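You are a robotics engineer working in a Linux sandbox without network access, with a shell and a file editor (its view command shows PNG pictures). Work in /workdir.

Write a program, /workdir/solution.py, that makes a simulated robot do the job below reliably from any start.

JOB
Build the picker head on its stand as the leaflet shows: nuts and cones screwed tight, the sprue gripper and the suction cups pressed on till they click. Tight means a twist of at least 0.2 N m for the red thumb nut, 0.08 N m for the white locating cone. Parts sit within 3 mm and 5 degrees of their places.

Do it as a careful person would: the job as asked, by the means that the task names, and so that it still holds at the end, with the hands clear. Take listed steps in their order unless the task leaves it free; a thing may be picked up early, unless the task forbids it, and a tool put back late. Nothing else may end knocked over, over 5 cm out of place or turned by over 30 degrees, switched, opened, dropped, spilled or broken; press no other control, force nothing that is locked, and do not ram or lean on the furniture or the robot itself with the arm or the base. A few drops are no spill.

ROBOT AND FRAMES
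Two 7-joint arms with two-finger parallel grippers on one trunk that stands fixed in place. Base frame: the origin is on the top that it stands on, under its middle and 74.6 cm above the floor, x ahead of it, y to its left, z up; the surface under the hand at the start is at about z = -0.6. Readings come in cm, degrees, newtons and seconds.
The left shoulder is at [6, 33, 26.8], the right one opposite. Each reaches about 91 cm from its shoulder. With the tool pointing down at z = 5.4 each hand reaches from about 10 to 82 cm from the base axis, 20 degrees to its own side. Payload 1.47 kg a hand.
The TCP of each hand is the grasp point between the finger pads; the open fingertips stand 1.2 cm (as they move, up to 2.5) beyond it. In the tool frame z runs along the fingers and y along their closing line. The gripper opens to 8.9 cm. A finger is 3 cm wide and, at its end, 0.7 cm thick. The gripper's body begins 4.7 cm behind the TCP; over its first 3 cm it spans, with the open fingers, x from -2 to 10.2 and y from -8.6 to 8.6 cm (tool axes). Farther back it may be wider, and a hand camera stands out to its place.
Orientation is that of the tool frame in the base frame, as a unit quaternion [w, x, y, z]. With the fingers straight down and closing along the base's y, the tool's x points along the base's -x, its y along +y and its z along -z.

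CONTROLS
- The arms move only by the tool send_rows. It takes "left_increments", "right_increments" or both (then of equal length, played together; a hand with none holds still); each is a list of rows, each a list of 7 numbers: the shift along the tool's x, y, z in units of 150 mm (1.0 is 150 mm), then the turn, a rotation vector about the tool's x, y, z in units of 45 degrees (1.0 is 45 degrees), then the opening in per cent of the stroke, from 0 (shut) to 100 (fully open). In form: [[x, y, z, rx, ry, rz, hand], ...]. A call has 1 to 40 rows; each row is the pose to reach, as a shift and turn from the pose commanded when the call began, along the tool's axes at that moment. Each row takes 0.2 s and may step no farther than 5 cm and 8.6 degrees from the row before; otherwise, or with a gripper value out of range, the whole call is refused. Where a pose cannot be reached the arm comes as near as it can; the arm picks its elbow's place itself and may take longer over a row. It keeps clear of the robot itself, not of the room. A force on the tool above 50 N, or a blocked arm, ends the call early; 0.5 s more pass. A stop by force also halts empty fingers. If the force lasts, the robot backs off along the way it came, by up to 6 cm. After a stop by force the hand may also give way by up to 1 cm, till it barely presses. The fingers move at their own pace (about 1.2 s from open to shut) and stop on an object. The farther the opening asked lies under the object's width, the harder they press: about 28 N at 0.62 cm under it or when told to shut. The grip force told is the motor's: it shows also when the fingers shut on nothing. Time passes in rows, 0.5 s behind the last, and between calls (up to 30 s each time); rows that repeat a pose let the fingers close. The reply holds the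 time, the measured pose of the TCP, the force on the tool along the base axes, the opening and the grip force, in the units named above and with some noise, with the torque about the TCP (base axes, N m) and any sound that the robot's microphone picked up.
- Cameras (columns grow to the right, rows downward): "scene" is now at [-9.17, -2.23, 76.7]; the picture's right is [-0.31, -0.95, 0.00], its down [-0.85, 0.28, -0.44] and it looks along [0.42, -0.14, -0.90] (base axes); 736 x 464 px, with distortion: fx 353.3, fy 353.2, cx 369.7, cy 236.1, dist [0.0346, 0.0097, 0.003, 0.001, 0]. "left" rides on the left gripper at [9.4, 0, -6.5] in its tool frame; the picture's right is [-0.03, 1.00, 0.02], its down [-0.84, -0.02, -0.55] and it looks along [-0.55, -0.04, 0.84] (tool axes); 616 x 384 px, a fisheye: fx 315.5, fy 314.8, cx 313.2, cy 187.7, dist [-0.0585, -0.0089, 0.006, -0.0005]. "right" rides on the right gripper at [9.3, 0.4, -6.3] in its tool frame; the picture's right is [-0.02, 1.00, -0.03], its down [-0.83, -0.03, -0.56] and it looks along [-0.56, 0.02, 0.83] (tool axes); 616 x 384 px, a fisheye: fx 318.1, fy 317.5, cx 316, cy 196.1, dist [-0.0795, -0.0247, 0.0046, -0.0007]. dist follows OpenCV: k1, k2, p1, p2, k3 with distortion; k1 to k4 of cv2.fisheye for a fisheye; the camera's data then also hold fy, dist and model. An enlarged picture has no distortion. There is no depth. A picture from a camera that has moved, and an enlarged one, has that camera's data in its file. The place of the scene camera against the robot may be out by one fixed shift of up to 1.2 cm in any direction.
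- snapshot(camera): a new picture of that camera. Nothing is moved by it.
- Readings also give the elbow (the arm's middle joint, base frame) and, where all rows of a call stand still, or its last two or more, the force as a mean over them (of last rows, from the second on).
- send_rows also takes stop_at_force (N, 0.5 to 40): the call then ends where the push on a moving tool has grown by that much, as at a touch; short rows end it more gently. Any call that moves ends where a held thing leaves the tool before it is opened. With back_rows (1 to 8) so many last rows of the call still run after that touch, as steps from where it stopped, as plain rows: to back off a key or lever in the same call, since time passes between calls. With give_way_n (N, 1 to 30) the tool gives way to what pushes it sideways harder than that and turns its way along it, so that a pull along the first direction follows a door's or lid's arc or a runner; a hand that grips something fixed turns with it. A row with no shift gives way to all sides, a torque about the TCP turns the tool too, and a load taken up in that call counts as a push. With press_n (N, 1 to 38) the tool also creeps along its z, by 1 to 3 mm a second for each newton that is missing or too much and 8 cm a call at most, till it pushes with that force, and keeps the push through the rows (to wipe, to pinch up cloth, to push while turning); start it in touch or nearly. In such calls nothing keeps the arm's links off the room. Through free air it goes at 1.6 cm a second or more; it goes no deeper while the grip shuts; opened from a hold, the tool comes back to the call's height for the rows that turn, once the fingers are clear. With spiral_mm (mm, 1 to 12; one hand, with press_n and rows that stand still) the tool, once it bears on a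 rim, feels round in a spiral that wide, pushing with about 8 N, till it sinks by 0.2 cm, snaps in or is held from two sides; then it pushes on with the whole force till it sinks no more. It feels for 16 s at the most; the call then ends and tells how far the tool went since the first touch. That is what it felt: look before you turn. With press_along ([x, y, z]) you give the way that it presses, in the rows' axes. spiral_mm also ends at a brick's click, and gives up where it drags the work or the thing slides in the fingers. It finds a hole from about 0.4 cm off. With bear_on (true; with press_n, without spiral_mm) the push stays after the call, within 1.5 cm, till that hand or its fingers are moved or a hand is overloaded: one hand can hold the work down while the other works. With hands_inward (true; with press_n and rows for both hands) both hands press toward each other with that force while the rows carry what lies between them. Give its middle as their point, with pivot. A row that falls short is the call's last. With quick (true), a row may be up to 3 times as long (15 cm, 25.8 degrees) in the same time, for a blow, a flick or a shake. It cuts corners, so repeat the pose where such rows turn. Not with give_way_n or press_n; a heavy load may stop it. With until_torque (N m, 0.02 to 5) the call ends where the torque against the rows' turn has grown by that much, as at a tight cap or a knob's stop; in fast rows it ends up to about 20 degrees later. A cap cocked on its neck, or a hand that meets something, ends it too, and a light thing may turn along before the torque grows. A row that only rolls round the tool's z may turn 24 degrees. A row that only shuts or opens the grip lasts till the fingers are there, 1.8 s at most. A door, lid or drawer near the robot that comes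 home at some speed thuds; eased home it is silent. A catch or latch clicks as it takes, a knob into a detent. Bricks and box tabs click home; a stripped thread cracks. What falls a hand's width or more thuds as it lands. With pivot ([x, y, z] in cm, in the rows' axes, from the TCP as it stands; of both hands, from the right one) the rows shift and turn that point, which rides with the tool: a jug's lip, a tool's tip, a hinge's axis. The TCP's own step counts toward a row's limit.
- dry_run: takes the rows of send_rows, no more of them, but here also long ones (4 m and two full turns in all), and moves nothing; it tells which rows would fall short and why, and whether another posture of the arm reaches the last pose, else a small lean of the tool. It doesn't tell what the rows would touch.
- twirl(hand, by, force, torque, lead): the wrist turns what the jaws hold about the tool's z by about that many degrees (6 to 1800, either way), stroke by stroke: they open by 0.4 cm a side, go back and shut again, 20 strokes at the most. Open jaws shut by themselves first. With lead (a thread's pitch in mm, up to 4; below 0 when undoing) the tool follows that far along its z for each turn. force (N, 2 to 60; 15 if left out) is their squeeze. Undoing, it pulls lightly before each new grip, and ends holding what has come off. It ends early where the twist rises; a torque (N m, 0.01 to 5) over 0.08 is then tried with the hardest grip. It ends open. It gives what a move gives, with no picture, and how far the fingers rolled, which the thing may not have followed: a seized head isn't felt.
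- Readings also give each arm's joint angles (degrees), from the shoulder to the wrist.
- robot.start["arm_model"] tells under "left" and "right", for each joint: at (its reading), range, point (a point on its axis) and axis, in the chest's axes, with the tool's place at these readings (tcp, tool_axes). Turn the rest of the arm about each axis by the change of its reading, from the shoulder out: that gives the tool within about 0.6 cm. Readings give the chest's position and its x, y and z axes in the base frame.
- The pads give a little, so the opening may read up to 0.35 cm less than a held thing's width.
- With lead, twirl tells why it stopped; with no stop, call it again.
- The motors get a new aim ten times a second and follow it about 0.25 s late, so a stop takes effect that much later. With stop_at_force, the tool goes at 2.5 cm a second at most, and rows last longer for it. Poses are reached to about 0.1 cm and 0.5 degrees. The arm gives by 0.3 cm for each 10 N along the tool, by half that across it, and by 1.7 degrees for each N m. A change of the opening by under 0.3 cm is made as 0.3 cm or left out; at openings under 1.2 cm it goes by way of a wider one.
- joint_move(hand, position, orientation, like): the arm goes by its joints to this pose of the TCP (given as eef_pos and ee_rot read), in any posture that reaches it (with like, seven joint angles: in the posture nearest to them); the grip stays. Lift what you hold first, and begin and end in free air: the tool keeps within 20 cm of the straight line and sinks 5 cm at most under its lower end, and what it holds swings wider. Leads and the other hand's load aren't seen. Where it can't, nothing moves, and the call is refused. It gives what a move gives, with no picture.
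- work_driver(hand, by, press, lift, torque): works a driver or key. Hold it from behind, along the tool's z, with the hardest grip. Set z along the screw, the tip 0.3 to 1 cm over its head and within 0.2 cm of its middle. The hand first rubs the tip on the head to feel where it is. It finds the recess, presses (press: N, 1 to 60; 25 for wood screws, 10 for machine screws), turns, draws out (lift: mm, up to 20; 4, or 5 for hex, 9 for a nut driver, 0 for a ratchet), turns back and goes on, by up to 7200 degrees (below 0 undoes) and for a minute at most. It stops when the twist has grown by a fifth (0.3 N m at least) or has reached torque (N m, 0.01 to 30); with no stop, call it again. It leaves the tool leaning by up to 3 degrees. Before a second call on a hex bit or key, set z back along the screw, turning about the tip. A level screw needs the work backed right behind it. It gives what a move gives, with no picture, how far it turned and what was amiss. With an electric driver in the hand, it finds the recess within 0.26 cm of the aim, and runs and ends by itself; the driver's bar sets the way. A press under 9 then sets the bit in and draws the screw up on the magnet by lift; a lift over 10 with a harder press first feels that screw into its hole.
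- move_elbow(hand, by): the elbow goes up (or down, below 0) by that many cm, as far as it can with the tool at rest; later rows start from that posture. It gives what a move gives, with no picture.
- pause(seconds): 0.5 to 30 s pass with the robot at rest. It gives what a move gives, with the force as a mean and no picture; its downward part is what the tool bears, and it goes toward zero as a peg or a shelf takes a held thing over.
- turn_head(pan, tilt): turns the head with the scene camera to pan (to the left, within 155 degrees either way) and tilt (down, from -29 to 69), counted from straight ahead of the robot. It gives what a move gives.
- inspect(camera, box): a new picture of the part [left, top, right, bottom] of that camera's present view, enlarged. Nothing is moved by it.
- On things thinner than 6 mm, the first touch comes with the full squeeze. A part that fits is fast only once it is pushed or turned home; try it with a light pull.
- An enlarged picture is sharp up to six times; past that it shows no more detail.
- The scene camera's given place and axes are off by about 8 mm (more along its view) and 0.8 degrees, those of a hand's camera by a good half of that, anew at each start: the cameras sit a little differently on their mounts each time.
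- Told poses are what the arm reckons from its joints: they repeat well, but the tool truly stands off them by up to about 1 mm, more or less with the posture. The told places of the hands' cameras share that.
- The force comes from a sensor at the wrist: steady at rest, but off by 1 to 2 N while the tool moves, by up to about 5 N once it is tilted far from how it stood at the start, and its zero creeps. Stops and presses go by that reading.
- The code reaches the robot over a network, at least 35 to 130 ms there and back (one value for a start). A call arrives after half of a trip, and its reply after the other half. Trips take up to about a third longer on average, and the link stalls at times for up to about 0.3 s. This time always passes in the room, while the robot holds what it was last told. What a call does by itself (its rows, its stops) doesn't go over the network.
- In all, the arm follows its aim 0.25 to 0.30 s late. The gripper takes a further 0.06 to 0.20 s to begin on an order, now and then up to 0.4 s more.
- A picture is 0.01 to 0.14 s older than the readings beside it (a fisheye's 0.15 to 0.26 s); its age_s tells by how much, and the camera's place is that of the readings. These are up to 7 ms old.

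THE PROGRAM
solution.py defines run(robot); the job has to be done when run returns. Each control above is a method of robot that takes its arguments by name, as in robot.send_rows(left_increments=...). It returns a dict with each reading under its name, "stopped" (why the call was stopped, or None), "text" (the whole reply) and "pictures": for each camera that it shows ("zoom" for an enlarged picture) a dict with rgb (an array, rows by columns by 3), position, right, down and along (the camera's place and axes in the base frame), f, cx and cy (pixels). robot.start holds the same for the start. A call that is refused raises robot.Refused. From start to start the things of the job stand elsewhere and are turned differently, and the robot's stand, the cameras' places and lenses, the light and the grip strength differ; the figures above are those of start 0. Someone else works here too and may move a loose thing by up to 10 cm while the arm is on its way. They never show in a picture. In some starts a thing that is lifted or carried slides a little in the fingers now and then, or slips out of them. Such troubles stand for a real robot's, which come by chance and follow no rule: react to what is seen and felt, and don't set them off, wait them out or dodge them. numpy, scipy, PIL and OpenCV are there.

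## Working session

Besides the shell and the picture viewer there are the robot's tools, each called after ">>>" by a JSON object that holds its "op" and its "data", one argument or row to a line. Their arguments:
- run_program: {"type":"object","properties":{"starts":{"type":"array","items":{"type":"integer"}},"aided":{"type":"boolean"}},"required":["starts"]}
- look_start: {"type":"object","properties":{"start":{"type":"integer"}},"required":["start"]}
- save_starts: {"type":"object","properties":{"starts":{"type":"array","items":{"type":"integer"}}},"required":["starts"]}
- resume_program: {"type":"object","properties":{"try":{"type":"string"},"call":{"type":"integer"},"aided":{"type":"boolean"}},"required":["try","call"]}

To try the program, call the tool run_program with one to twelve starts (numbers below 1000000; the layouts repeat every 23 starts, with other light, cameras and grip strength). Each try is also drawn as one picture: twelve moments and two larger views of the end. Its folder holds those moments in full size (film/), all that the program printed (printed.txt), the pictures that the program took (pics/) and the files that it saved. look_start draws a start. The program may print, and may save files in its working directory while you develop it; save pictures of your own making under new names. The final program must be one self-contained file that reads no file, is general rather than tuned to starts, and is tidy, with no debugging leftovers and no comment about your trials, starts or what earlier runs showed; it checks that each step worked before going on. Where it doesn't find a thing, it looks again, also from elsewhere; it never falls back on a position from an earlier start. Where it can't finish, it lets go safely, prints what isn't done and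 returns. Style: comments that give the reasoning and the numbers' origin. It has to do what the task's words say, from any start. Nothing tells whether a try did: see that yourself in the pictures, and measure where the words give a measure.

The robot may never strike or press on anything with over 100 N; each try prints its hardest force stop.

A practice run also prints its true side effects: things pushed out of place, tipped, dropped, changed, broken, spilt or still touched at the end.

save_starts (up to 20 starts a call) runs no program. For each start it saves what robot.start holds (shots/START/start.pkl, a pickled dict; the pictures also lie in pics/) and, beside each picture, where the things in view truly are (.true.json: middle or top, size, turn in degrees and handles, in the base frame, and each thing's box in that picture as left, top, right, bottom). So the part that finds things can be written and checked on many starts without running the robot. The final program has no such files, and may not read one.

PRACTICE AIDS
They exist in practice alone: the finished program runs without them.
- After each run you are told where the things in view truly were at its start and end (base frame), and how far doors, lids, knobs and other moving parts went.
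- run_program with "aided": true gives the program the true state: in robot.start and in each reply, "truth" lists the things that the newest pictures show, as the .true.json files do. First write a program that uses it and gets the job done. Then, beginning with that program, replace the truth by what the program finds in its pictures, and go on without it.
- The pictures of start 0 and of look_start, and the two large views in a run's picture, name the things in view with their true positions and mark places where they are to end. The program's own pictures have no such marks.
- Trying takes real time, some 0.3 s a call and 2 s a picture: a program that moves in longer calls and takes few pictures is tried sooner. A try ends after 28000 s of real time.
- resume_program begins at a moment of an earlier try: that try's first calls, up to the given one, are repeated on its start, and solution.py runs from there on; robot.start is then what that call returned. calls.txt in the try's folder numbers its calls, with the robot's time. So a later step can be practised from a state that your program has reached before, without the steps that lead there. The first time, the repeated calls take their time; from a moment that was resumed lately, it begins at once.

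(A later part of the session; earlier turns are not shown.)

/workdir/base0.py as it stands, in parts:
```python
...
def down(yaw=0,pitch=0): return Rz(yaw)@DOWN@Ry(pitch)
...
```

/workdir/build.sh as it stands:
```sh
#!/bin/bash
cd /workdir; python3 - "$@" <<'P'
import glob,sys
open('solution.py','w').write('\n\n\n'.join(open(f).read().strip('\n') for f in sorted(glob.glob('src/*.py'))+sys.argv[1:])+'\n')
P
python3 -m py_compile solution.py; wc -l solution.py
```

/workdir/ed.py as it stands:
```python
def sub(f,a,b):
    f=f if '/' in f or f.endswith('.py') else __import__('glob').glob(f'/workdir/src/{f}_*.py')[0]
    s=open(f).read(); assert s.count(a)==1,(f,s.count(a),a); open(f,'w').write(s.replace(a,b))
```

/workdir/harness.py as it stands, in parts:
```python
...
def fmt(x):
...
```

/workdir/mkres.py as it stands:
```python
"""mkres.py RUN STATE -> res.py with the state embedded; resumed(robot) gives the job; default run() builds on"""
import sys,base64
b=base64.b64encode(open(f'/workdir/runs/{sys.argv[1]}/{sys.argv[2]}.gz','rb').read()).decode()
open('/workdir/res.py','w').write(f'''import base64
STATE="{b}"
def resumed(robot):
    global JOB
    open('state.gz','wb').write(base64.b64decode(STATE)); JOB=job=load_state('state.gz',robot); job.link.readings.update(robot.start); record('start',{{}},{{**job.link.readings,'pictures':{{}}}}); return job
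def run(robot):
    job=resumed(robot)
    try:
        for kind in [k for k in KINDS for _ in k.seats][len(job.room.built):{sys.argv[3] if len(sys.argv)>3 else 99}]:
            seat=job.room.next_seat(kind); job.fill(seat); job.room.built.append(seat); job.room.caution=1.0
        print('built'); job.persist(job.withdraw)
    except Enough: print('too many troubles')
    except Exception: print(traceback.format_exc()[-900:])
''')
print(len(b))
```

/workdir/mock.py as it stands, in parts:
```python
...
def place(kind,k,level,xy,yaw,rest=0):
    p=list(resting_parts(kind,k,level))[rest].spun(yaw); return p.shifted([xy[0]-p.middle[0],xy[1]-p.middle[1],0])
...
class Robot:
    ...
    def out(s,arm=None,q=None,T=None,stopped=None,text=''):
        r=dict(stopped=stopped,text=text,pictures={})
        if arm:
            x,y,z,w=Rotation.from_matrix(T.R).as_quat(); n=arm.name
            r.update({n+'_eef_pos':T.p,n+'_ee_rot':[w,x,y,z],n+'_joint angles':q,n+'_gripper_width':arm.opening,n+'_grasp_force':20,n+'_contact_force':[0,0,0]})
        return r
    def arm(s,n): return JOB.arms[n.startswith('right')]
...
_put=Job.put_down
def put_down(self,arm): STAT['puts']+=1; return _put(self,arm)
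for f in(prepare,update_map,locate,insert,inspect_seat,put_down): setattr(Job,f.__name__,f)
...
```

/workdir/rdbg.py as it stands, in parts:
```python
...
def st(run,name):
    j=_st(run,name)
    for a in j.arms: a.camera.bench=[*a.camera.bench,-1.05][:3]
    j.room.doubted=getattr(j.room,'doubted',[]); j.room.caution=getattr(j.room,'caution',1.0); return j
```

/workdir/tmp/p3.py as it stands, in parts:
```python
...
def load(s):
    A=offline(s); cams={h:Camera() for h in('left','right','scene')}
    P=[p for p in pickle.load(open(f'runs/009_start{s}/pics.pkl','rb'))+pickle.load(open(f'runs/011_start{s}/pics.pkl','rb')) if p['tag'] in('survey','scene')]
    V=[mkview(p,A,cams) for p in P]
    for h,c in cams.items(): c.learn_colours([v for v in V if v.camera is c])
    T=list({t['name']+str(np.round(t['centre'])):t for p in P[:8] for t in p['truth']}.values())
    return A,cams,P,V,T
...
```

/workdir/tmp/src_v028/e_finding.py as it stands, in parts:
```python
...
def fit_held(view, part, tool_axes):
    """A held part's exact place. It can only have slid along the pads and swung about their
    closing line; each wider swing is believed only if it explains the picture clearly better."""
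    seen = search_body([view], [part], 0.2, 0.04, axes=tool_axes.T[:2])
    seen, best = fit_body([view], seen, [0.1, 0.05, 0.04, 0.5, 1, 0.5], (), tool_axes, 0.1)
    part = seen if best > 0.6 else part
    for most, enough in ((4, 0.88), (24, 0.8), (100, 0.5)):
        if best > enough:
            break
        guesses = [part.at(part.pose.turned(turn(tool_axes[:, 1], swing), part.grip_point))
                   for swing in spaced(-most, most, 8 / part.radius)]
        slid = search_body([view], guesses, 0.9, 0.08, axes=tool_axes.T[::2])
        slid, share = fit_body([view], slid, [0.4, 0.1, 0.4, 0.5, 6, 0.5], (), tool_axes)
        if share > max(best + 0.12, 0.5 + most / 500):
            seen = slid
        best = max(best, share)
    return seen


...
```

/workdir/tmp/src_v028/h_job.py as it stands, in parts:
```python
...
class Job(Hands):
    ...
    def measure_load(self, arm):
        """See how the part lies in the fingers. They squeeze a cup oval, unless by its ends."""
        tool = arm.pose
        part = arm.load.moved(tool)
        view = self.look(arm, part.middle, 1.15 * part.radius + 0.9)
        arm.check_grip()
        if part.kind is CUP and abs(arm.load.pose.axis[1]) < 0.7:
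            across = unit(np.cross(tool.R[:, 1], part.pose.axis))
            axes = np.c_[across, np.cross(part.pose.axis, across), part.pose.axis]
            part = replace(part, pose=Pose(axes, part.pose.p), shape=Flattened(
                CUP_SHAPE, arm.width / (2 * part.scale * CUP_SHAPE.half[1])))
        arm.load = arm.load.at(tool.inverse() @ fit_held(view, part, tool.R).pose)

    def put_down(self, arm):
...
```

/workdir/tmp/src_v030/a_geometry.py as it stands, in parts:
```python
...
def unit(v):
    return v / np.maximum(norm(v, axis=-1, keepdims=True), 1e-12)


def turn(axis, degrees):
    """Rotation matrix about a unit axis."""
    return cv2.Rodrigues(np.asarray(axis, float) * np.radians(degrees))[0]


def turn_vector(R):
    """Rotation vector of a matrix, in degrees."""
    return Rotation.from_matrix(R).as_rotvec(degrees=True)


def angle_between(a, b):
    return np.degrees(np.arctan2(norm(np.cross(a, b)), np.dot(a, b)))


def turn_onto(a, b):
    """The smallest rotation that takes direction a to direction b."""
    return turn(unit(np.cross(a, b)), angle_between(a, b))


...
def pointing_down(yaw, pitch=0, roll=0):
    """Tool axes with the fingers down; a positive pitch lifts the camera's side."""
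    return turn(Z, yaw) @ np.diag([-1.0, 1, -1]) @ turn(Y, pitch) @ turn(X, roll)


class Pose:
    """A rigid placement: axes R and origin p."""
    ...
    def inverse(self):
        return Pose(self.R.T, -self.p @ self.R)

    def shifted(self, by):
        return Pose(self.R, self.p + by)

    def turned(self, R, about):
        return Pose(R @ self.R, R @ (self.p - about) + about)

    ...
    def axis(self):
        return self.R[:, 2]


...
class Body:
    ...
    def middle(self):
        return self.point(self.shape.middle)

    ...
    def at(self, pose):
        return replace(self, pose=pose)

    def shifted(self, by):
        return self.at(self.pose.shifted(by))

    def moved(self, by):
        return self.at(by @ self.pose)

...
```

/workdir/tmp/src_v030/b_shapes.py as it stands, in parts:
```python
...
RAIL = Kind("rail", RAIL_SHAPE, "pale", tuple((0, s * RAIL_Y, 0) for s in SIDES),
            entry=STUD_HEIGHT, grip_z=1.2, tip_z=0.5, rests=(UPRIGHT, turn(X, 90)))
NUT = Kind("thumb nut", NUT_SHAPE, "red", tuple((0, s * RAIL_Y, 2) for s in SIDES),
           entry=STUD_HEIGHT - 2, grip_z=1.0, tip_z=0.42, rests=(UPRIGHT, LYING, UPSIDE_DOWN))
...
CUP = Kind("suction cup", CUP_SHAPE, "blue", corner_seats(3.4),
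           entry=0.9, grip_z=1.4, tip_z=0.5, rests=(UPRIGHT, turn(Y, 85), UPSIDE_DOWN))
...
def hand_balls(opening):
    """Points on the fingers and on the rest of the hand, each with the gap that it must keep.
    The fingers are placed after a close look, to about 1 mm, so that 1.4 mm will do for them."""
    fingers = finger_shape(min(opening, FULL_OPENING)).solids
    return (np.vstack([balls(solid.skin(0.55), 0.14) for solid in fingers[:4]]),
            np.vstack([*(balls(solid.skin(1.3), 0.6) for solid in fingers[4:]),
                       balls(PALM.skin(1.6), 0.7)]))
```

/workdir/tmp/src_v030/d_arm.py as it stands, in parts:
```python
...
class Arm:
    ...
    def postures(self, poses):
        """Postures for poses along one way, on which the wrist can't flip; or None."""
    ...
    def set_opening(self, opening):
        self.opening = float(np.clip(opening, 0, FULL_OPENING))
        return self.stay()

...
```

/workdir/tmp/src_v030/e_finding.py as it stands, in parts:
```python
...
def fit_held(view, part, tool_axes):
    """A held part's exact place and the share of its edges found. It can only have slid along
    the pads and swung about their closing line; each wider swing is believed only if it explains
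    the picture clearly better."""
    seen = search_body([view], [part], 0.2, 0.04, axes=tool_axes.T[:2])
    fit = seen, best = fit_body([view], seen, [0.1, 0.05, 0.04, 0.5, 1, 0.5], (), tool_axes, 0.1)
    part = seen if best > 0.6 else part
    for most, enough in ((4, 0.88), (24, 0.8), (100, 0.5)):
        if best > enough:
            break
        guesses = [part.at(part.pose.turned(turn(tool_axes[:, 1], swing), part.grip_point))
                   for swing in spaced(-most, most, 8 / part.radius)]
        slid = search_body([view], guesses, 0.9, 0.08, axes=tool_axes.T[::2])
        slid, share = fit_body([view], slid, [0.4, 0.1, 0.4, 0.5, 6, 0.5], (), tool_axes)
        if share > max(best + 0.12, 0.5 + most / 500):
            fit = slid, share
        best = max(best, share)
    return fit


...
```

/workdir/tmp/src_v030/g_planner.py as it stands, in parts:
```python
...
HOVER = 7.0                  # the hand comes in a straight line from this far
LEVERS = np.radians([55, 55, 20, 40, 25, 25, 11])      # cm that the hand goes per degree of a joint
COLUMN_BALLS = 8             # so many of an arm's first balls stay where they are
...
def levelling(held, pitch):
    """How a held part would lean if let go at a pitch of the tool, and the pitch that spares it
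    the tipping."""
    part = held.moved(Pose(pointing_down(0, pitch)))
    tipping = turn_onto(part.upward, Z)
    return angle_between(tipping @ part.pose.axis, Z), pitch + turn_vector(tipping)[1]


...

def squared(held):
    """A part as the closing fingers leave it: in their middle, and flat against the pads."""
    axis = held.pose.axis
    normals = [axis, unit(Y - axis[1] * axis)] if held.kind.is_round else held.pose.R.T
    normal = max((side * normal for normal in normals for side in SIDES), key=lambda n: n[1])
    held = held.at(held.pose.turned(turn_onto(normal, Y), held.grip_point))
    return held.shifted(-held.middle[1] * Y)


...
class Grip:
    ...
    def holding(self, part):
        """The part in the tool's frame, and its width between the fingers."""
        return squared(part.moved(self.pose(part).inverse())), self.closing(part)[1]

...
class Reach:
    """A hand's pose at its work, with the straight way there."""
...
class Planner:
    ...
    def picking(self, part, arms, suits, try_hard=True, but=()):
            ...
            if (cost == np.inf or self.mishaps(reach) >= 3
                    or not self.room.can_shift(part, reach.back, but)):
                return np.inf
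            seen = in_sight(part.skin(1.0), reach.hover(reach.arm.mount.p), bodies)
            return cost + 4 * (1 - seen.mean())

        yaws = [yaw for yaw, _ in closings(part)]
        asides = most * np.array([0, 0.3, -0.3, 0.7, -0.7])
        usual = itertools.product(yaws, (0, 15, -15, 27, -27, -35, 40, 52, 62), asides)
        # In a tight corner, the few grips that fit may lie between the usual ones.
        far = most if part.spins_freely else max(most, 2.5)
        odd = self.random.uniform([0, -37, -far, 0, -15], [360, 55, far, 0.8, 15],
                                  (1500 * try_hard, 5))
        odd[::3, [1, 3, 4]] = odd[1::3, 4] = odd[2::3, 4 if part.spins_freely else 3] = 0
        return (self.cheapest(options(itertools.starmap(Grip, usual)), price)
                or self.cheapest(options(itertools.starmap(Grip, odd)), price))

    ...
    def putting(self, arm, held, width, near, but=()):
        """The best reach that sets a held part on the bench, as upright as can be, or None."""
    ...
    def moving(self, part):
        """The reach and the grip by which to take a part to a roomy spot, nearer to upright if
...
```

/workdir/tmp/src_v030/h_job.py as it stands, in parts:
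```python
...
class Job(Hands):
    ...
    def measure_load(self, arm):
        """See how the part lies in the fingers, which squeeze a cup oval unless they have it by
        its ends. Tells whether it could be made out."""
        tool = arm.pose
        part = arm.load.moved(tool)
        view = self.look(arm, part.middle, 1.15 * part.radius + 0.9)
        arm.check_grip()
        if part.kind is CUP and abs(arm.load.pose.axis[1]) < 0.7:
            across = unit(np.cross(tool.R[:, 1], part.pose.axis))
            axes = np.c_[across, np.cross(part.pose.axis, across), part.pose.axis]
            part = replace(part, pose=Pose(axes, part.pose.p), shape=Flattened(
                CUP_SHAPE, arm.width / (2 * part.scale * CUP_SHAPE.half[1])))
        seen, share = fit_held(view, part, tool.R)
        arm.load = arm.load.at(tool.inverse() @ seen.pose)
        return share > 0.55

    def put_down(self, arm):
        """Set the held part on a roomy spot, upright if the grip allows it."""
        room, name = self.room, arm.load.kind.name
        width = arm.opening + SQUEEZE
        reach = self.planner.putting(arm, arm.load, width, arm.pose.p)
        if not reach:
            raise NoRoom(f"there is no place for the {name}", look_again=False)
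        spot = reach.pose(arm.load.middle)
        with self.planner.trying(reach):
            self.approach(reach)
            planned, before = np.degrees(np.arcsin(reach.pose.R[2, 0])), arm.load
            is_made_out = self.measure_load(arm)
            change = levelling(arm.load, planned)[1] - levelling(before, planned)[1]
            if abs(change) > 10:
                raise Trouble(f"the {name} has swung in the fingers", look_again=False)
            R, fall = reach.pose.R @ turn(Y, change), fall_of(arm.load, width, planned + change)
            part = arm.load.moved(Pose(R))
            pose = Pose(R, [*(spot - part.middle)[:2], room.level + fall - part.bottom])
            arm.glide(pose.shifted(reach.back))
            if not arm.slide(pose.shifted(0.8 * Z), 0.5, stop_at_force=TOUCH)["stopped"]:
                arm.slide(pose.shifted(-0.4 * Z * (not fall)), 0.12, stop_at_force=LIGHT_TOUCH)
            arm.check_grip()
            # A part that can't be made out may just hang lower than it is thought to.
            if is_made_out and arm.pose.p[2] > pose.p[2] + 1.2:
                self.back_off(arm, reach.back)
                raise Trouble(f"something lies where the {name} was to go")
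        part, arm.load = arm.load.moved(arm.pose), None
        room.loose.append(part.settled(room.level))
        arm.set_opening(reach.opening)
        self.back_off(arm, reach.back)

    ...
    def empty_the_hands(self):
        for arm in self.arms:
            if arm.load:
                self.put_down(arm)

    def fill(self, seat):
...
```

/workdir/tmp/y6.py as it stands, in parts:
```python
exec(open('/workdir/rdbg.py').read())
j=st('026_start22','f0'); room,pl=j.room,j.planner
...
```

```bash
cd /workdir; grep -n "def pointing_down" -A8 src/a_geometry.py; grep -n "def turn_onto" -A8 src/a_geometry.py; grep -n "def turn_vector" -A4 src/a_geometry.py; grep -n "def turn(" -A8 src/a_geometry.py; grep -n "1\.4\b" src/[dgh]_*.py; grep -n "levelling\|fall_of\|ways_to_set_down\|least_lean" src/*.py; ls runs/030_start36
```

```text
75:def pointing_down(yaw, pitch=0, roll=0):
76-    """Tool axes with the fingers down; a positive pitch lifts the camera's side."""
77-    return turn(Z, yaw) @ np.diag([-1.0, 1, -1]) @ turn(Y, pitch) @ turn(X, roll)
78-
79-
80-class Pose:
81-    """A rigid placement: axes R and origin p."""
82-
83-    def __init__(self, R=np.eye(3), p=(0, 0, 0)):
54:def turn_onto(a, b):
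55-    """The smallest rotation that takes direction a to direction b."""
56-    return turn(unit(np.cross(a, b)), angle_between(a, b))
57-
58-
59-def heading(v):
60-    return np.degrees(np.arctan2(v[1], v[0]))
61-
62-
45:def turn_vector(R):
46-    """Rotation vector of a matrix, in degrees."""
47-    return Rotation.from_matrix(R).as_rotvec(degrees=True)
48-
49-
40:def turn(axis, degrees):
41-    """Rotation matrix about a unit axis."""
42-    return cv2.Rodrigues(np.asarray(axis, float) * np.radians(degrees))[0]
43-
44-
45-def turn_vector(R):
46-    """Rotation vector of a matrix, in degrees."""
47-    return Rotation.from_matrix(R).as_rotvec(degrees=True)
48-
src/g_planner.py:233:                for arm, slack, back in itertools.product(arms, (1.4, 0.6), backs):
src/g_planner.py:333:                    options.append((Reach(arm, pose, back, width + 1.4, cost),))
src/h_job.py:597:                arm.set_opening(arm.width + 1.4)
src/g_planner.py:30:def levelling(held, pitch):
src/g_planner.py:38:def fall_of(held, width, pitch):
src/g_planner.py:45:def ways_to_set_down(held, width):
src/g_planner.py:48:            for lean, pitch in (levelling(held, pitch) for pitch in (0, -36, 36, 66))}
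src/g_planner.py:50:        if -38 < pitch < 68 and (fall := fall_of(held, width, pitch)) < 1.3:
src/g_planner.py:52:    yield 180, 0, fall_of(held, width, 0)        # failing those, it is left to tip over by itself
src/g_planner.py:101:    def least_lean(self, part):
src/g_planner.py:103:        return min((lean for lean, _, fall in ways_to_set_down(*self.holding(part))
src/g_planner.py:308:            part, self.arms, lambda grip: grip.least_lean(part) < part.lean - 45, False))
src/g_planner.py:325:        for _, pitch, fall in ways_to_set_down(held, width):
src/g_planner.py:343:            return grip not in failed and grip.least_lean(part) < most_lean
src/h_job.py:331:            change = levelling(arm.load, planned)[1] - levelling(before, planned)[1]
src/h_job.py:334:            R, fall = reach.pose.R @ turn(Y, change), fall_of(arm.load, width, planned + change)
calls.txt
f0.gz
f1.gz
film
film.png
fits.pkl
log.txt
pics
printed.txt
rec.pkl
solution.py
t215.gz
t257.gz
t283.gz
t292.gz
t300.gz
t309.gz
t320.gz
t342.gz
t343.gz
t349.gz
t399.gz
t422.gz
t595.gz
t744.gz
t832.gz
```

```bash
cd /workdir && grep -c "def tipping" src/g_planner.py; PYTHONPATH=. python3 - <<'EOF'
from ed import sub
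s=open('src/g_planner.py').read()
a,b=s.index('def levelling'),s.index('def squared')
s=s[:a]+'''def tipping(held, R):
    """The turn by which a held part would come to rest, if let go at an attitude of the tool."""
    return turn_onto(held.moved(Pose(R)).upward, Z)


def fall_of(held, width, R):
    """Leaning pads can't bring every part all the way down: how far it has to be let fall."""
    hand = np.vstack([*hand_balls(round(width, 1)), *hand_balls(round(width + SLACK, 1))])
    return max(held.moved(Pose(R)).bottom + 0.05 - (hand[:, :3] @ R[2] - hand[:, 3]).min(), 0)


def ways_to_set_down(held, width):
    """The lean that a part is left with, the tool's attitude and the fall, most upright first."""
    def height(R):
        part = held.moved(Pose(R))
        return part.middle[2] - part.bottom + fall_of(held, width, R)

    # Past these pitches the hand meets the bench.
    attitudes, ways = {pitch: pointing_down(0, pitch) for pitch in (0, -36, 36, 66)}, set()
    for pitch, R in attitudes.items():
        tip = tipping(held, R)
        sideways, ahead, _ = turn_vector(tip)
        if abs(sideways) < 45 and -38 < pitch + ahead < 68:
            ways.add((round(angle_between(tip @ R @ held.pose.axis, Z)), round(pitch + ahead, 1)))
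    for lean, pitch in sorted(ways, key=lambda way: (way[0], abs(way[1]))):
        R = pointing_down(0, pitch)
        # A rail on its side is too long to be taken by its ends and turned. Held by its top, it
        # can be set on an edge instead: from 42 degrees on, it tips flat.
        rolled = turn(X, 50 * held.pose.axis[1]) @ R
        if held.kind is RAIL and lean and (fall := fall_of(held, width, rolled)) < 0.45:
            yield 0, rolled, fall
        if (fall := fall_of(held, width, R)) < 1.3:
            yield lean, R, fall
    # Failing those, it is brought as low as can be and left to tip over by itself.
    yield from ((180, R, fall_of(held, width, R)) for R in sorted(attitudes.values(), key=height))


'''+s[b:]
open('src/g_planner.py','w').write(s)
sub('g','''LEVERS = np''','''SLACK = 1.4                  # where there is room, the fingers open so much wider than a part
LEVERS = np''')
sub('g','''        return min((lean for lean, _, fall in ways_to_set_down(*self.holding(part))
                    if not fall or part.kind in (NUT, CUP)), default=np.inf)''','''        return next((lean for lean, _, fall in ways_to_set_down(*self.holding(part))
                     if not fall or part.kind in (RAIL, NUT, CUP)), np.inf)''')
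sub('g','(arms, (1.4, 0.6), backs)','(arms, (SLACK, 0.6), backs)')
sub('g','''        usual = itertools.product(yaws, (0, 15, -15, 27, -27, -35, 40, 52, 62), asides)
''','''        usual = list(itertools.product(yaws, (0, 15, -15, 27, -27, -35, 40, 52, 62), asides))
        if part.kind is RAIL and part.lean > 45:       # by its upper 8 mm, to be set on an edge
            usual += itertools.product(yaws, [0], asides[:3], [1.4])
''')
sub('g','''        for _, pitch, fall in ways_to_set_down(held, width):
            options = []
            for (rank, spot), yaw in itertools.product(enumerate(spots), range(0, 360, 30)):
                tool = Pose(pointing_down(yaw, pitch))
                part = held.moved(tool)
                pose = tool.shifted(spot - [*part.middle[:2], part.bottom - fall])
                for slant in range(1 + (abs(pitch) > 10)):
                    back, cost = HOVER * unit(Z - slant * pose.axis), rank / 4 + 0.1 * slant
                    options.append((Reach(arm, pose, back, width + 1.4, cost),))
''','''        for _, R, fall in ways_to_set_down(held, width):
            options = []
            for (rank, spot), yaw in itertools.product(enumerate(spots), range(0, 360, 30)):
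                tool = Pose(turn(Z, yaw) @ R)
                part = held.moved(tool)
                pose = tool.shifted(spot - [*part.middle[:2], part.bottom - fall])
                if abs(R[2, 1]) > 0.1:       # a finger lies under the part, and is drawn out
                    backs = [-pose.axis]
                else:
                    backs = [Z, unit(Z - pose.axis)] if angle_between(pose.axis, -Z) > 10 else [Z]
                options += [(Reach(arm, pose, HOVER * back, width + SLACK, rank / 4 + k / 10),)
                            for k, back in enumerate(backs)]
''')
# back to the plain fit_held
sub('e','''    """A held part's exact place and the share of its edges found. It can only have slid along
    the pads and swung about their closing line; each wider swing is believed only if it explains
    the picture clearly better."""
''','''    """A held part's exact place. It can only have slid along the pads and swung about their
    closing line; each wider swing is believed only if it explains the picture clearly better."""
''')
sub('e','    fit = seen, best = fit_body','    seen, best = fit_body')
sub('e','''            fit = slid, share
        best = max(best, share)
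    return fit
''','''            seen = slid
        best = max(best, share)
    return seen
''')
sub('h','''        """See how the part lies in the fingers, which squeeze a cup oval unless they have it by
        its ends. Tells whether it could be made out."""
''','''        """See how the part lies in the fingers. They squeeze a cup oval, unless by its ends."""
''')
sub('h','''        seen, share = fit_held(view, part, tool.R)
        arm.load = arm.load.at(tool.inverse() @ seen.pose)
        return share > 0.55
''','''        arm.load = arm.load.at(tool.inverse() @ fit_held(view, part, tool.R).pose)
''')
sub('h','''    def put_down(self, arm):
        """Set the held part on a roomy spot, upright if the grip allows it."""
''','''    def put_down(self, arm, after_mishap=False):
        """Set the held part on a roomy spot, upright if the grip allows it. After a mishap it may
        hang lower than it seems to, so it is then let go wherever it touches down."""
''')
sub('h','''            planned, before = np.degrees(np.arcsin(reach.pose.R[2, 0])), arm.load
            is_made_out = self.measure_load(arm)
            change = levelling(arm.load, planned)[1] - levelling(before, planned)[1]
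''','''            planned = tipping(arm.load, reach.pose.R)
            self.measure_load(arm)
            change = turn_vector(tipping(arm.load, reach.pose.R) @ planned.T) @ reach.pose.R[:, 1]
''')
sub('h','''            R, fall = reach.pose.R @ turn(Y, change), fall_of(arm.load, width, planned + change)
            part = arm.load.moved(Pose(R))
''','''            R = reach.pose.R @ turn(Y, change)
            part, fall = arm.load.moved(Pose(R)), fall_of(arm.load, width, R)
''')
sub('h','''            # A part that can't be made out may just hang lower than it is thought to.
            if is_made_out and arm.pose.p[2] > pose.p[2] + 1.2:
''','''            if arm.pose.p[2] > pose.p[2] + 1.2 and not after_mishap:
''')
sub('h','''            if arm.load:
                self.put_down(arm)
''','''            if arm.load:
                self.put_down(arm, after_mishap=True)
''')
sub('h','arm.set_opening(arm.width + 1.4)','arm.set_opening(arm.width + SLACK)')
sub('mock.py','def put_down(self,arm): STAT[\'puts\']+=1; return _put(self,arm)','def put_down(self,arm,**k): STAT[\'puts\']+=1; return _put(self,arm,**k)')
EOF
awk 'length>100{print FILENAME": "FNR}' src/*.py; cat harness.py | cut -c1-330
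cat > tmp/y7.py <<'EOF'
exec(open('/workdir/rdbg.py').read())
j=st('030_start36','t595'); room,pl=j.room,j.planner
c=[p for p in room.loose if p.kind is RAIL][0]; t=time.time(); m=pl.moving(c); print(fmt(c),fmt(m),m[1],time.time()-t)
held,w=m[1].holding(c); print([(l,fmt(R[2]),round(f,2)) for l,R,f in ways_to_set_down(held,w)])
put=pl.putting(m[0].arm,held,w,c.middle,[c]); print(fmt(put),fmt(put.pose.axis),fmt(held.moved(put.pose)),fmt(put.arm.postures([put.hover,put.pose])))
for n in ('t215','t283'):
    j=st('030_start36',n); a=[a for a in j.arms if a.load][0]; w=a.opening+1
    print([(l,fmt(R[2]),round(f,2)) for l,R,f in ways_to_set_down(a.load,w)]); put=j.planner.putting(a,a.load,w,a.pose.p); print(fmt(put),fmt(a.load.moved(put.pose)))
EOF
python3 tmp/y7.py
```

```text
0
import pickle,time,traceback,sys,functools,os
OUT=os.getcwd()
LOG=open('log.txt','w'); REC=open('rec.pkl','wb'); DEPTH=[0]; NCALL=[0]; CPU=[time.process_time()]
np.set_printoptions(precision=2,suppress=True,linewidth=200)
def say(*a): print(' '*DEPTH[0]+' '.join(map(str,a)),file=LOG,flush=True)
def fmt(x):
    if isinstance(x,Part): return f'{x.kind.name.split()[-1]}@{fmt(x.middle)}/{x.lean:.0f}'
    if isinstance(x,Body): return f'body@{fmt(x.pose.p)}y{heading(x.pose.R[:,0]):.1f}k{x.scale:.3f}'
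    if isinstance(x,Reach): return f'{x.arm.name[0].upper()}{fmt(x.pose)}o{x.opening:.1f}c{x.cost:.1f}'
    if isinstance(x,Pose): return f'{fmt(x.p)}y{wrap(heading(x.R[:,1])-90):.0f}p{np.degrees(np.arcsin(np.clip(x.R[2,0],-1,1))):.0f}'
    if isinstance(x,Grip): return f'G({x.yaw:.0f},{x.pitch:.0f},{x.aside})'
    if isinstance(x,Arm): return x.name[0].upper()
    if isinstance(x,View): return 'view'
    if isinstance(x,Kind): return x.name
    if isinstance(x,np.ndarray): return '['+' '.join(f'{v:.2f}' if len(x)<7 else f'{v:.0f}' for v in x.ravel()[:9])+']'
    if isinstance(x,(list,tuple)): return '('+' '.join(map(fmt,x[:16]))+')' if not (x and isinstance(x[0],View)) else f'{len(x)}views'
    if isinstance(x,(float,np.floating)): return f'{x:.2f}'
    return str(x)[:60]
def record(control,a,r): pickle.dump((control,a,{**r,'pictures':{k:{**p,'rgb':cv2.imencode('.png',np.asarray(p['rgb'],np.uint8),[cv2.IMWRITE_PNG_COMPRESSION,1])[1]} for k,p in r.get('pictures',{}).items()}}),REC); REC.flush()
_call=Link.__call__
def _logged(self,control,**a):
    cpu=time.process_time()-CPU[0]
    h=a.get('hand') or a.get('camera') or ('left' if 'left_increments' in a else 'right' if 'right_increments' in a else '')
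    opt={k:v for k,v in a.items() if k not in('hand','camera','left_increments','right_increments','position','orientation','like')}
    try: r=_call(self,control,**a)
    except Trouble as e:
        pickle.dump((control,a,str(e)),REC); REC.flush(); say('. REFUSED',control,h,a.get('position'),str(e)[:200]); CPU[0]=time.process_time(); raise
    NCALL[0]+=1
    record(control,a,r)
    t=[l for l in r['text'].split('\n') if not l.startswith(('left_','right_','chest','head','time','stopped','stops so','left joints','right joints','every row'))]
    line=[f'. {NCALL[0]}',r.get('time',''),f'cpu{cpu:.0f}' if cpu>1.5 else '',control.replace('send_rows','rows'),h[:1].upper(),len(a.get(h+'_increments',[])) or '',opt or '']
    if control in('send_rows','joint_move','twirl'): line+=[fmt(np.array(r[h+'_eef_pos'])),'F',r[h+'_contact_force'],'w',r[h+'_gripper_width'],r[h+'_grasp_force']]
    if control in('joint_move','twirl'): line+=[fmt(np.array(r[h+'_joint angles']))]
    if control=='joint_move' and abs(np.array(r[h+'_joint angles'])-a['like']).max()>5: line+=['UNLIKE',fmt(np.array(a['like']))]
    if r['stopped']: line+=['STOP:',r['stopped'].split('; the commanded')[0]]
    if control not in('snapshot','inspect'): line+=[t or '']
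    if control!='pause' or t or cpu>1.5: say(*[x for x in line if x!=''])
    CPU[0]=time.process_time()
    return r
Link.__call__=_logged
def trace(cls,*names,enter=True,nargs=9):
    for name in names:
        f=getattr(cls,name,None) if cls else globals().get(name)
        if f is None: continue
        def make(f,name):
            @functools.wraps(f)
            def g(*a,**k):
                args=' '.join(fmt(x) for x in a[bool(cls):][:nargs] if not callable(x) or isinstance(x,Pose))
                if enter: say('>',name,args)
                DEPTH[0]+=1
                try: r=f(*a,**k)
                except Trouble as e:
                    DEPTH[0]-=1
                    if not getattr(e,'said',0):
                        say('!',name,'TROUBLE',e); e.said=1
                        if 'JOB' in globals() and not os.path.exists(f'{OUT}/t{NCALL[0]}.gz'): JOB.args=a[1:]; dump_state(JOB,f'{OUT}/t{NCALL[0]}.gz')
                    raise
                DEPTH[0]-=1
                if r is not None or not enter: say('<',name,'' if enter else args,'=',fmt(r))
                return r
            return g
        if cls: setattr(cls,name,make(f,name))
        else: globals()[name]=make(f,name)
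def _named(): return {k:v for k,v in globals().items() if isinstance(v,(Kind,Shape)) and k.isupper() or isinstance(v,type) and v.__module__==Pose.__module__}
def dump_state(job,path):
    N={id(v):k for k,v in _named().items()}; N[id(job.link.robot)]='ROBOT'
    class P(pickle.Pickler):
        def persistent_id(s,o): return N.get(id(o))
    import gzip
    with gzip.open(path,'wb',1) as f: P(f).dump(job)
def load_state(path,robot=None):
    class U(pickle.Unpickler):
        def persistent_load(s,k): return robot if k=='ROBOT' else globals()[k]
    import gzip
    return U(gzip.open(path)).load()
rail@[22.58 3.33 0.72]/90 (R[22.58 3.33 3.58]y180p0o3.5c7.8 G(-180,0,0.0)) Grip(yaw=np.float64(-180.00596130316399), pitch=0, aside=np.float64(0.0), rise=1.4, roll=0) 1.157355546951294
[(0, '[0.00 0.77 -0.64]', np.float64(0.26)), (90, '[0.00 0.00 -1.00]', 0), (180, '[0.00 0.00 -1.00]', 0), (180, '[-0.59 0.00 -0.81]', 0), (180, '[0.59 0.00 -0.81]', 0), (180, '[0.91 0.00 -0.41]', 0)]
R[23.25 11.35 3.21]y90p0o3.5c0.3 [-0.77 0.00 -0.64] rail@[21.06 11.35 1.37]/40 ([47 43 0 88 34 89 124] [52 42 0 98 38 80 121])
[(180, '[-0.59 0.00 -0.81]', 0), (180, '[0.00 0.00 -1.00]', 0), (180, '[0.91 0.00 -0.41]', 0), (180, '[0.59 0.00 -0.81]', 0)]
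R[26.64 3.26 4.54]y-180p-36o3.7c0.2 rail@[22.47 3.33 2.38]/11
[(180, '[-0.59 0.00 -0.81]', 0), (180, '[0.00 0.00 -1.00]', 0), (180, '[0.91 0.00 -0.41]', 0), (180, '[0.59 0.00 -0.81]', 0)]
L[17.82 0.98 5.42]y150p-36o3.7c0.0 rail@[16.44 1.77 3.12]/16
```

```bash
cd /workdir && grep -c REFUSED runs/030_start36/log.txt; grep -n "^59[3-6] \|^28[1-4] " runs/030_start36/calls.txt; grep "\. 59[3-6] \|\. 28[1-4] " runs/030_start36/log.txt | cut -c1-100; python3 mkres.py 030_start36 t595 2 && ./build.sh harness.py main.py res.py
```

```text
3
281:281 491.8 s send_rows
282:282 492.8 s pause
283:283 492.9 s inspect
284:284 508.5 s joint_move
593:593 1232.9 s dry_run
594:594 1233.9 s pause
595:595 1233.9 s inspect
596:596 1250.3 s send_rows
 . 281 491.8 rows L 3 [23.37 -16.37 13.76] F [-0.4, 0.3, -2.0] w 2.28 27.4
  . 283 inspect L {'box': [128, 4, 508, 384]}
  . 284 508.5 cpu14 joint_move L [26.71 0.41 13.35] F [-0.5, 0.0, -2.1] w 2.28 27.8 [46 -2 -5 140 42
  . 593 dry_run L 3
  . 595 inspect L {'box': [132, 0, 497, 365]}
    . 596 1250.3 cpu14 rows R 1 [12.86 -60.20 36.46] F [-0.2, 0.4, 0.7] w 3.38 0.0
3865892
2783 solution.py
```

>>> {"op": "resume_program", "data": {
  "try": "030_start36",
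  "call": 595
}}

```text
start 36: the program ran to its end; ended at 2429 s after 666 calls; force stops 0; side effects: none; picture: runs/031_start36/film.png
truly, at the start (base frame, cm): aluminium rail middle [13.7, 1.3, 0.5], turned -94.0 degrees; aluminium rail middle [28.3, 2.1, 0.5], turned 147.0 degrees; brass cup stem middle [43.1, -15.7, 1.9], turned 12.0 degrees; brass cup stem middle [32.0, -29.3, 1.9], turned -101.0 degrees; brass cup stem middle [27.1, -46.5, 1.9], turned -35.0 degrees; brass cup stem middle [43.5, -42.3, 1.9], turned 153.0 degrees; red thumb nut middle [34.6, -26.0, 0.3], turned -156.0 degrees; white locating cone middle [24.3, -28.1, 0.5], turned 127.0 degrees; red thumb nut middle [21.0, -8.6, 0.3], turned -72.0 degrees; white locating cone middle [32.8, -5.7, 0.5], turned 145.0 degrees; blue suction cup middle [38.5, 13.3, 0.8], turned 135.0 degrees; blue suction cup middle [12.2, -21.3, 0.8], turned 158.0 degrees; blue suction cup middle [29.4, -34.8, 0.8], turned -27.0 degrees; blue suction cup middle [43.9, -10.9, 0.8], turned -84.0 degrees; sprue gripper middle [42.1, -4.5, 0.5], turned 92.0 degrees; stem rack middle [37.8, -46.8, 1.0], turned -48.0 degrees
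truly, at the end (base frame, cm): aluminium rail middle [23.3, -16.4, 5.1], turned 86.0 degrees; aluminium rail middle [33.3, -17.0, 5.1], turned 87.0 degrees; brass cup stem middle [43.1, -15.7, 1.9], turned 12.0 degrees; brass cup stem middle [32.0, -29.3, 1.9], turned -101.0 degrees; brass cup stem middle [27.1, -46.5, 1.9], turned -35.0 degrees; brass cup stem middle [43.5, -42.3, 1.9], turned 153.0 degrees; red thumb nut middle [42.4, 6.0, 0.3], turned 113.0 degrees; white locating cone middle [27.5, 16.8, 2.9], turned 89.0 degrees; red thumb nut middle [21.0, -8.6, 0.3], turned -72.0 degrees; white locating cone middle [32.8, -5.7, 0.5], turned 145.0 degrees; blue suction cup middle [38.5, 13.3, 0.8], turned 135.0 degrees; blue suction cup middle [12.2, -21.3, 0.8], turned 158.0 degrees; blue suction cup middle [29.4, -34.8, 0.8], turned -27.0 degrees; blue suction cup middle [43.9, -10.9, 0.8], turned -84.0 degrees; sprue gripper middle [42.1, -4.5, 0.5], turned 92.0 degrees
Trying again: the rail is not where it was.
Trying again: the rail needs another grip.
Trying again: the rail needs another grip.
Trying again: the rail needs another grip.
Trying again: the rail needs another grip.
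Trying again: the rail needs another grip.
Trying again: the rail needs another grip.
Trying again: the rail needs another grip.
Trying again: the rail left the fingers.
Trying again: the rail needs another grip.
Trying again: the rail needs another grip.
Trying again: the rail needs another grip.
Trying again: the rail needs another grip.
Trying again: the rail left the fingers.
built
```

```bash
cd /workdir && grep -n "" runs/031_start36/log.txt | grep "FILL\|TROUBLE\|> pick\|fit_held\|< locate\|MAP\|> put_down\|STOP\|> insert\|fit_resting.*share 0.[4-9]" | cut -c1-150 | sed -n 1,110p
```

```text
1:=== FILL 1 rail@[23.37 -16.44 5.18]/0 call 0
9:  > pick rail@[22.58 3.33 0.72]/90 R[22.58 3.33 3.58]y180p0o3.5c7.8 G(-180,0,0.0)
25:   ! locate TROUBLE the rail is not where it was
77: MAP (rail@[6.54 -5.58 0.62]/0 gripper@[42.21 -4.39 0.61]/90 cone@[32.87 -5.63 0.61]/90 cone@[27.62 16.71 3.00]/0 stem@[31.93 -29.22 2.01]/0 stem@[
87:  > pick rail@[6.54 -5.58 0.62]/0 L[10.52 -1.14 2.57]y48p52o3.7c5.1 G(48,52,5.18)
97:    ~ fit_resting rail@[6.47 -5.69 0.72]/90 moved [-0.06 -0.10 0.00] [-0.00 0.00 0.01] share 0.89
100:   < locate  = rail@[6.66 -5.48 0.72]/90
101:  ! pick TROUBLE the rail needs another grip
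107:  > pick rail@[6.66 -5.48 0.72]/90 R[2.65 -9.93 2.58]y-132p52o3.5c5.1 G(-132,52,5.18)
125:   < locate  = rail@[6.54 -5.56 0.72]/90
132:  > put_down R
157:    ~ fit_held rail@[22.50 3.31 7.74]/90 moved [-0.00 0.02 0.00] [-0.04 0.08 -0.04] share 0.87
158:    ~ fit_held rail@[22.65 3.31 7.57]/90 moved [-0.05 0.01 0.02] [-0.00 -0.28 -0.03] share 1.00
161:   . 84 1376.5 rows R 10 {'stop_at_force': 3} [28.28 3.32 2.90] F [-0.2, 0.9, -1.3] w 2.09 27.1 STOP: stopped in row 10 (right hand): the force on
173:  > pick rail@[22.52 3.32 0.72]/90 R[22.52 3.32 3.58]y0p0o3.5c9.8 G(0,0,0.0)
185:   < locate  = rail@[22.36 3.33 0.72]/90
192:  > put_down R
219:    ~ fit_held rail@[27.92 2.09 5.94]/40 moved [0.01 -0.00 0.00] [-0.10 -0.16 -0.02] share 0.97
228:> pick rail@[30.62 6.80 0.61]/0 L[30.62 6.80 2.62]y150p0o3.7c0.1 G(-210,0,0.0)
244:  ~ fit_resting rail@[30.96 7.86 0.72]/90 moved [-0.00 -0.00 -0.00] [-0.00 -0.00 -0.04] share 0.88
247: < locate  = rail@[31.29 7.67 0.72]/90
248:! pick TROUBLE the rail needs another grip
266:  > pick rail@[31.29 7.67 0.72]/90 R[31.29 7.67 3.58]y-30p0o3.5c8.0 G(-30,0,0.0)
286:   < locate  = rail@[31.21 7.69 0.72]/90
293:  > put_down R
305:    ~ fit_held rail@[29.85 5.09 5.94]/40 moved [0.00 -0.00 0.01] [0.26 0.00 -0.07] share 0.93
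314:> pick rail@[24.54 5.11 0.61]/0 L[24.55 7.33 2.62]y90p0o3.7c0.7 G(90,0,2.22)
328:  ~ fit_resting rail@[23.45 6.36 0.61]/0 moved [-0.09 0.05 0.00] [-0.00 0.00 0.53] share 0.42
329:  ~ fit_resting rail@[23.57 5.44 0.72]/90 moved [-0.01 -0.02 -0.00] [-0.00 0.00 0.49] share 0.95
331:  ~ fit_resting rail@[23.57 5.12 0.72]/90 moved [0.00 -0.01 -0.00] [-0.00 0.00 -0.01] share 0.96
332: < locate  = rail@[23.57 5.12 0.72]/90
333:! pick TROUBLE the rail needs another grip
348:  > pick rail@[23.57 5.12 0.72]/90 R[23.55 7.34 3.58]y-90p0o3.5c8.1 G(-90,0,-2.22)
363:    ~ fit_resting rail@[23.57 4.67 0.72]/90 moved [0.06 0.15 0.00] [0.00 0.00 0.41] share 0.82
364:    ~ fit_resting rail@[23.57 5.15 0.72]/90 moved [-0.00 0.03 0.00] [-0.00 -0.00 -0.07] share 0.97
365:    ~ fit_resting rail@[23.57 5.15 0.72]/90 moved [-0.00 -0.02 0.00] [-0.00 -0.00 -0.01] share 0.96
366:   < locate  = rail@[23.57 5.15 0.72]/90
373:  > put_down R
389:    ~ fit_held rail@[19.97 7.80 5.89]/40 moved [-0.00 -0.00 0.00] [-0.18 0.12 -0.08] share 0.95
398:> pick rail@[24.53 5.18 0.61]/0 R[25.66 7.09 2.62]y-120p0o3.7c0.3 G(240,0,-2.22)
407:  ~ fit_resting rail@[25.16 4.25 0.72]/90 moved [0.06 0.03 -0.00] [-0.00 -0.00 0.64] share 0.91
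409:  ~ fit_resting rail@[25.46 4.79 0.72]/90 moved [0.00 0.04 0.00] [-0.00 -0.00 0.02] share 0.95
410: < locate  = rail@[25.46 4.79 0.72]/90
411:! pick TROUBLE the rail needs another grip
421:  > pick rail@[25.46 4.79 0.72]/90 R[24.37 2.86 3.58]y-119p0o3.5c10.1 G(-119,0,2.22)
433:   < locate  = rail@[25.44 4.81 0.72]/90
440:  > put_down R
468:    ~ fit_held rail@[28.00 2.12 5.82]/40 moved [0.00 -0.00 0.00] [-0.05 -0.10 0.07] share 0.97
477:> pick rail@[30.61 6.75 0.61]/0 R[30.61 6.75 2.62]y150p0o3.7c0.1 G(-210,0,0.0)
489:  ~ fit_resting rail@[30.65 7.97 0.72]/90 moved [-0.01 0.00 0.00] [0.00 0.00 -0.24] share 0.85
492: < locate  = rail@[31.15 7.67 0.72]/90
493:! pick TROUBLE the rail needs another grip
511:  > pick rail@[31.15 7.67 0.72]/90 R[31.15 7.67 3.58]y-30p0o3.5c10.0 G(-30,0,0.0)
520:    ~ fit_resting rail@[31.36 7.52 0.72]/90 moved [-0.03 -0.02 0.00] [0.00 0.00 -0.19] share 0.86
523:   < locate  = rail@[31.13 7.66 0.72]/90
530:  > put_down R
558:    ~ fit_held rail@[15.70 12.58 5.82]/40 moved [0.01 -0.02 0.01] [0.15 0.20 -0.00] share 0.91
567:> pick rail@[12.91 7.90 0.61]/0 L[14.83 6.80 2.62]y-30p0o3.7c1.7 G(-30,0,2.22)
589: < locate  = rail@[12.35 6.88 0.72]/90
590:! pick TROUBLE the rail needs another grip
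596:  > pick rail@[12.35 6.88 0.72]/90 R[12.73 6.67 2.75]y151p-27o3.5c1.0 G(151,-27,0.0)
612:    ~ fit_resting rail@[9.37 8.58 0.72]/90 moved [0.04 0.03 -0.00] [0.00 0.00 -0.75] share 0.73
613:    ~ fit_resting rail@[12.25 6.96 0.72]/90 moved [-0.00 -0.02 -0.00] [-0.00 -0.00 0.03] share 0.95
614:    ~ fit_resting rail@[9.41 8.56 0.72]/90 moved [0.03 -0.02 -0.00] [0.00 0.00 -0.02] share 0.71
615:   < locate  = rail@[12.25 6.96 0.72]/90
622:  > put_down R
631:    ~ fit_held rail@[14.12 -3.97 7.65]/90 moved [-0.00 0.00 0.01] [0.10 -0.20 0.05] share 0.63
632:    ~ fit_held rail@[14.14 -3.96 7.74]/90 moved [0.00 -0.00 -0.03] [0.31 -0.42 -0.00] share 0.91
635:   . 289 1744.2 rows R 10 {'stop_at_force': 3} [14.22 -3.82 2.82] F [-0.2, 0.5, -1.1] w 2.09 28.1 STOP: stopped in row 9 (right hand): the force o
651:  > pick rail@[14.02 -3.94 0.72]/90 L[15.94 -2.83 3.58]y-150p0o3.5c8.4 G(210,0,-2.22)
667:    ~ fit_resting rail@[14.10 -3.98 0.72]/90 moved [0.03 -0.02 0.00] [-0.00 0.00 0.03] share 0.99
668:    ~ fit_resting rail@[14.10 -3.98 0.72]/90 moved [-0.02 -0.04 0.00] [-0.00 -0.00 -0.11] share 0.99
669:    ~ fit_resting rail@[14.10 -3.98 0.72]/90 moved [0.00 0.00 0.00] [-0.00 -0.00 0.00] share 0.99
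670:   < locate  = rail@[14.10 -3.98 0.72]/90
677:  > put_down L
688:    ~ fit_held rail@[21.78 1.75 5.82]/40 moved [0.02 0.01 -0.01] [-0.02 0.03 0.27] share 0.99
697:> pick rail@[16.53 1.76 0.61]/0 L[16.56 -0.46 2.62]y91p0o3.7c0.8 G(91,0,-2.22)
706:  ~ fit_resting rail@[15.47 2.40 0.72]/90 moved [-0.06 -0.00 -0.00] [0.00 0.00 0.23] share 0.77
708:  ~ fit_resting rail@[15.48 1.73 0.71]/90 moved [0.01 0.03 -0.00] [-0.00 0.00 0.06] share 0.80
709: < locate  = rail@[15.48 1.73 0.71]/90
710:! pick TROUBLE the rail needs another grip
721:  > pick rail@[15.48 1.73 0.71]/90 R[15.49 -0.49 3.58]y-90p0o2.7c12.4 G(-90,0,2.22)
741:   < locate  = rail@[15.45 1.78 0.72]/90
746:   . 341 1833.2 rows R 3 [15.45 -0.51 5.67] F [-0.3, 0.3, 0.3] w 1.03 0.1 STOP: stopped in row 3 (right hand): the held thing left the tool
751:  ! pick TROUBLE the rail left the fingers
827: MAP (rail@[15.53 1.67 0.61]/0 gripper@[42.12 -4.43 0.61]/90 cone@[32.90 -5.63 0.61]/90 cone@[27.56 16.82 3.00]/0 stem@[43.24 -15.71 2.02]/0 stem@
829:> pick rail@[15.53 1.67 0.61]/0 L[15.53 3.89 2.62]y90p0o2.9c4.8 G(90,0,2.22)
844:  ~ fit_resting rail@[15.54 2.02 0.72]/90 moved [0.03 0.00 0.00] [-0.00 0.00 0.03] share 0.94
847: < locate  = rail@[15.54 1.64 0.72]/90
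848:! pick TROUBLE the rail needs another grip
859:  > pick rail@[15.54 1.64 0.72]/90 R[15.55 -0.58 3.58]y-90p0o2.7c12.2 G(-90,0,2.22)
876:    ~ fit_resting rail@[15.49 1.58 0.72]/90 moved [0.00 0.09 0.00] [0.00 -0.00 0.01] share 0.99
879:   < locate  = rail@[15.49 1.68 0.72]/90
886:  > put_down R
918:    ~ fit_held rail@[15.58 12.66 5.82]/40 moved [-0.00 -0.01 0.01] [0.09 0.10 0.09] share 0.91
927:> pick rail@[12.93 7.97 0.61]/0 R[12.93 7.97 2.62]y-30p0o2.9c2.3 G(-30,0,0.0)
940: < locate  = rail@[12.33 7.00 0.72]/90
941:! pick TROUBLE the rail needs another grip
947:  > pick rail@[12.33 7.00 0.72]/90 R[12.78 6.74 2.76]y150p-35o3.5c2.9 G(150,-35,0.0)
957:    ~ fit_resting rail@[9.80 8.47 0.72]/90 moved [-0.02 -0.00 -0.00] [0.00 0.00 0.08] share 0.76
959:    ~ fit_resting rail@[9.77 8.48 0.72]/90 moved [-0.03 0.02 -0.00] [0.00 0.00 -0.01] share 0.76
960:   < locate  = rail@[12.37 6.98 0.72]/90
967:  > put_down R
976:    ~ fit_held rail@[14.10 -4.01 7.71]/90 moved [-0.01 -0.00 0.00] [0.04 -0.02 0.04] share 0.93
979:   . 461 2062.7 rows R 10 {'stop_at_force': 3} [14.47 -3.76 2.86] F [0.3, 0.9, -1.3] w 2.09 27.4 STOP: stopped in row 8 (right hand): the force on
994:  > pick rail@[14.03 -4.01 0.72]/90 R[15.95 -2.90 3.58]y-150p0o3.5c8.8 G(210,0,-2.22)
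1002:    ~ fit_resting rail@[13.54 -4.33 0.72]/90 moved [0.07 0.01 0.00] [0.00 -0.00 0.25] share 0.78
1003:    ~ fit_resting rail@[14.04 -4.04 0.72]/90 moved [0.01 -0.02 0.00] [-0.00 0.00 0.08] share 0.96
1004:    ~ fit_resting rail@[14.04 -4.04 0.72]/90 moved [-0.00 -0.01 0.00] [-0.00 0.00 -0.03] share 0.96
1005:   < locate  = rail@[14.04 -4.04 0.72]/90
```

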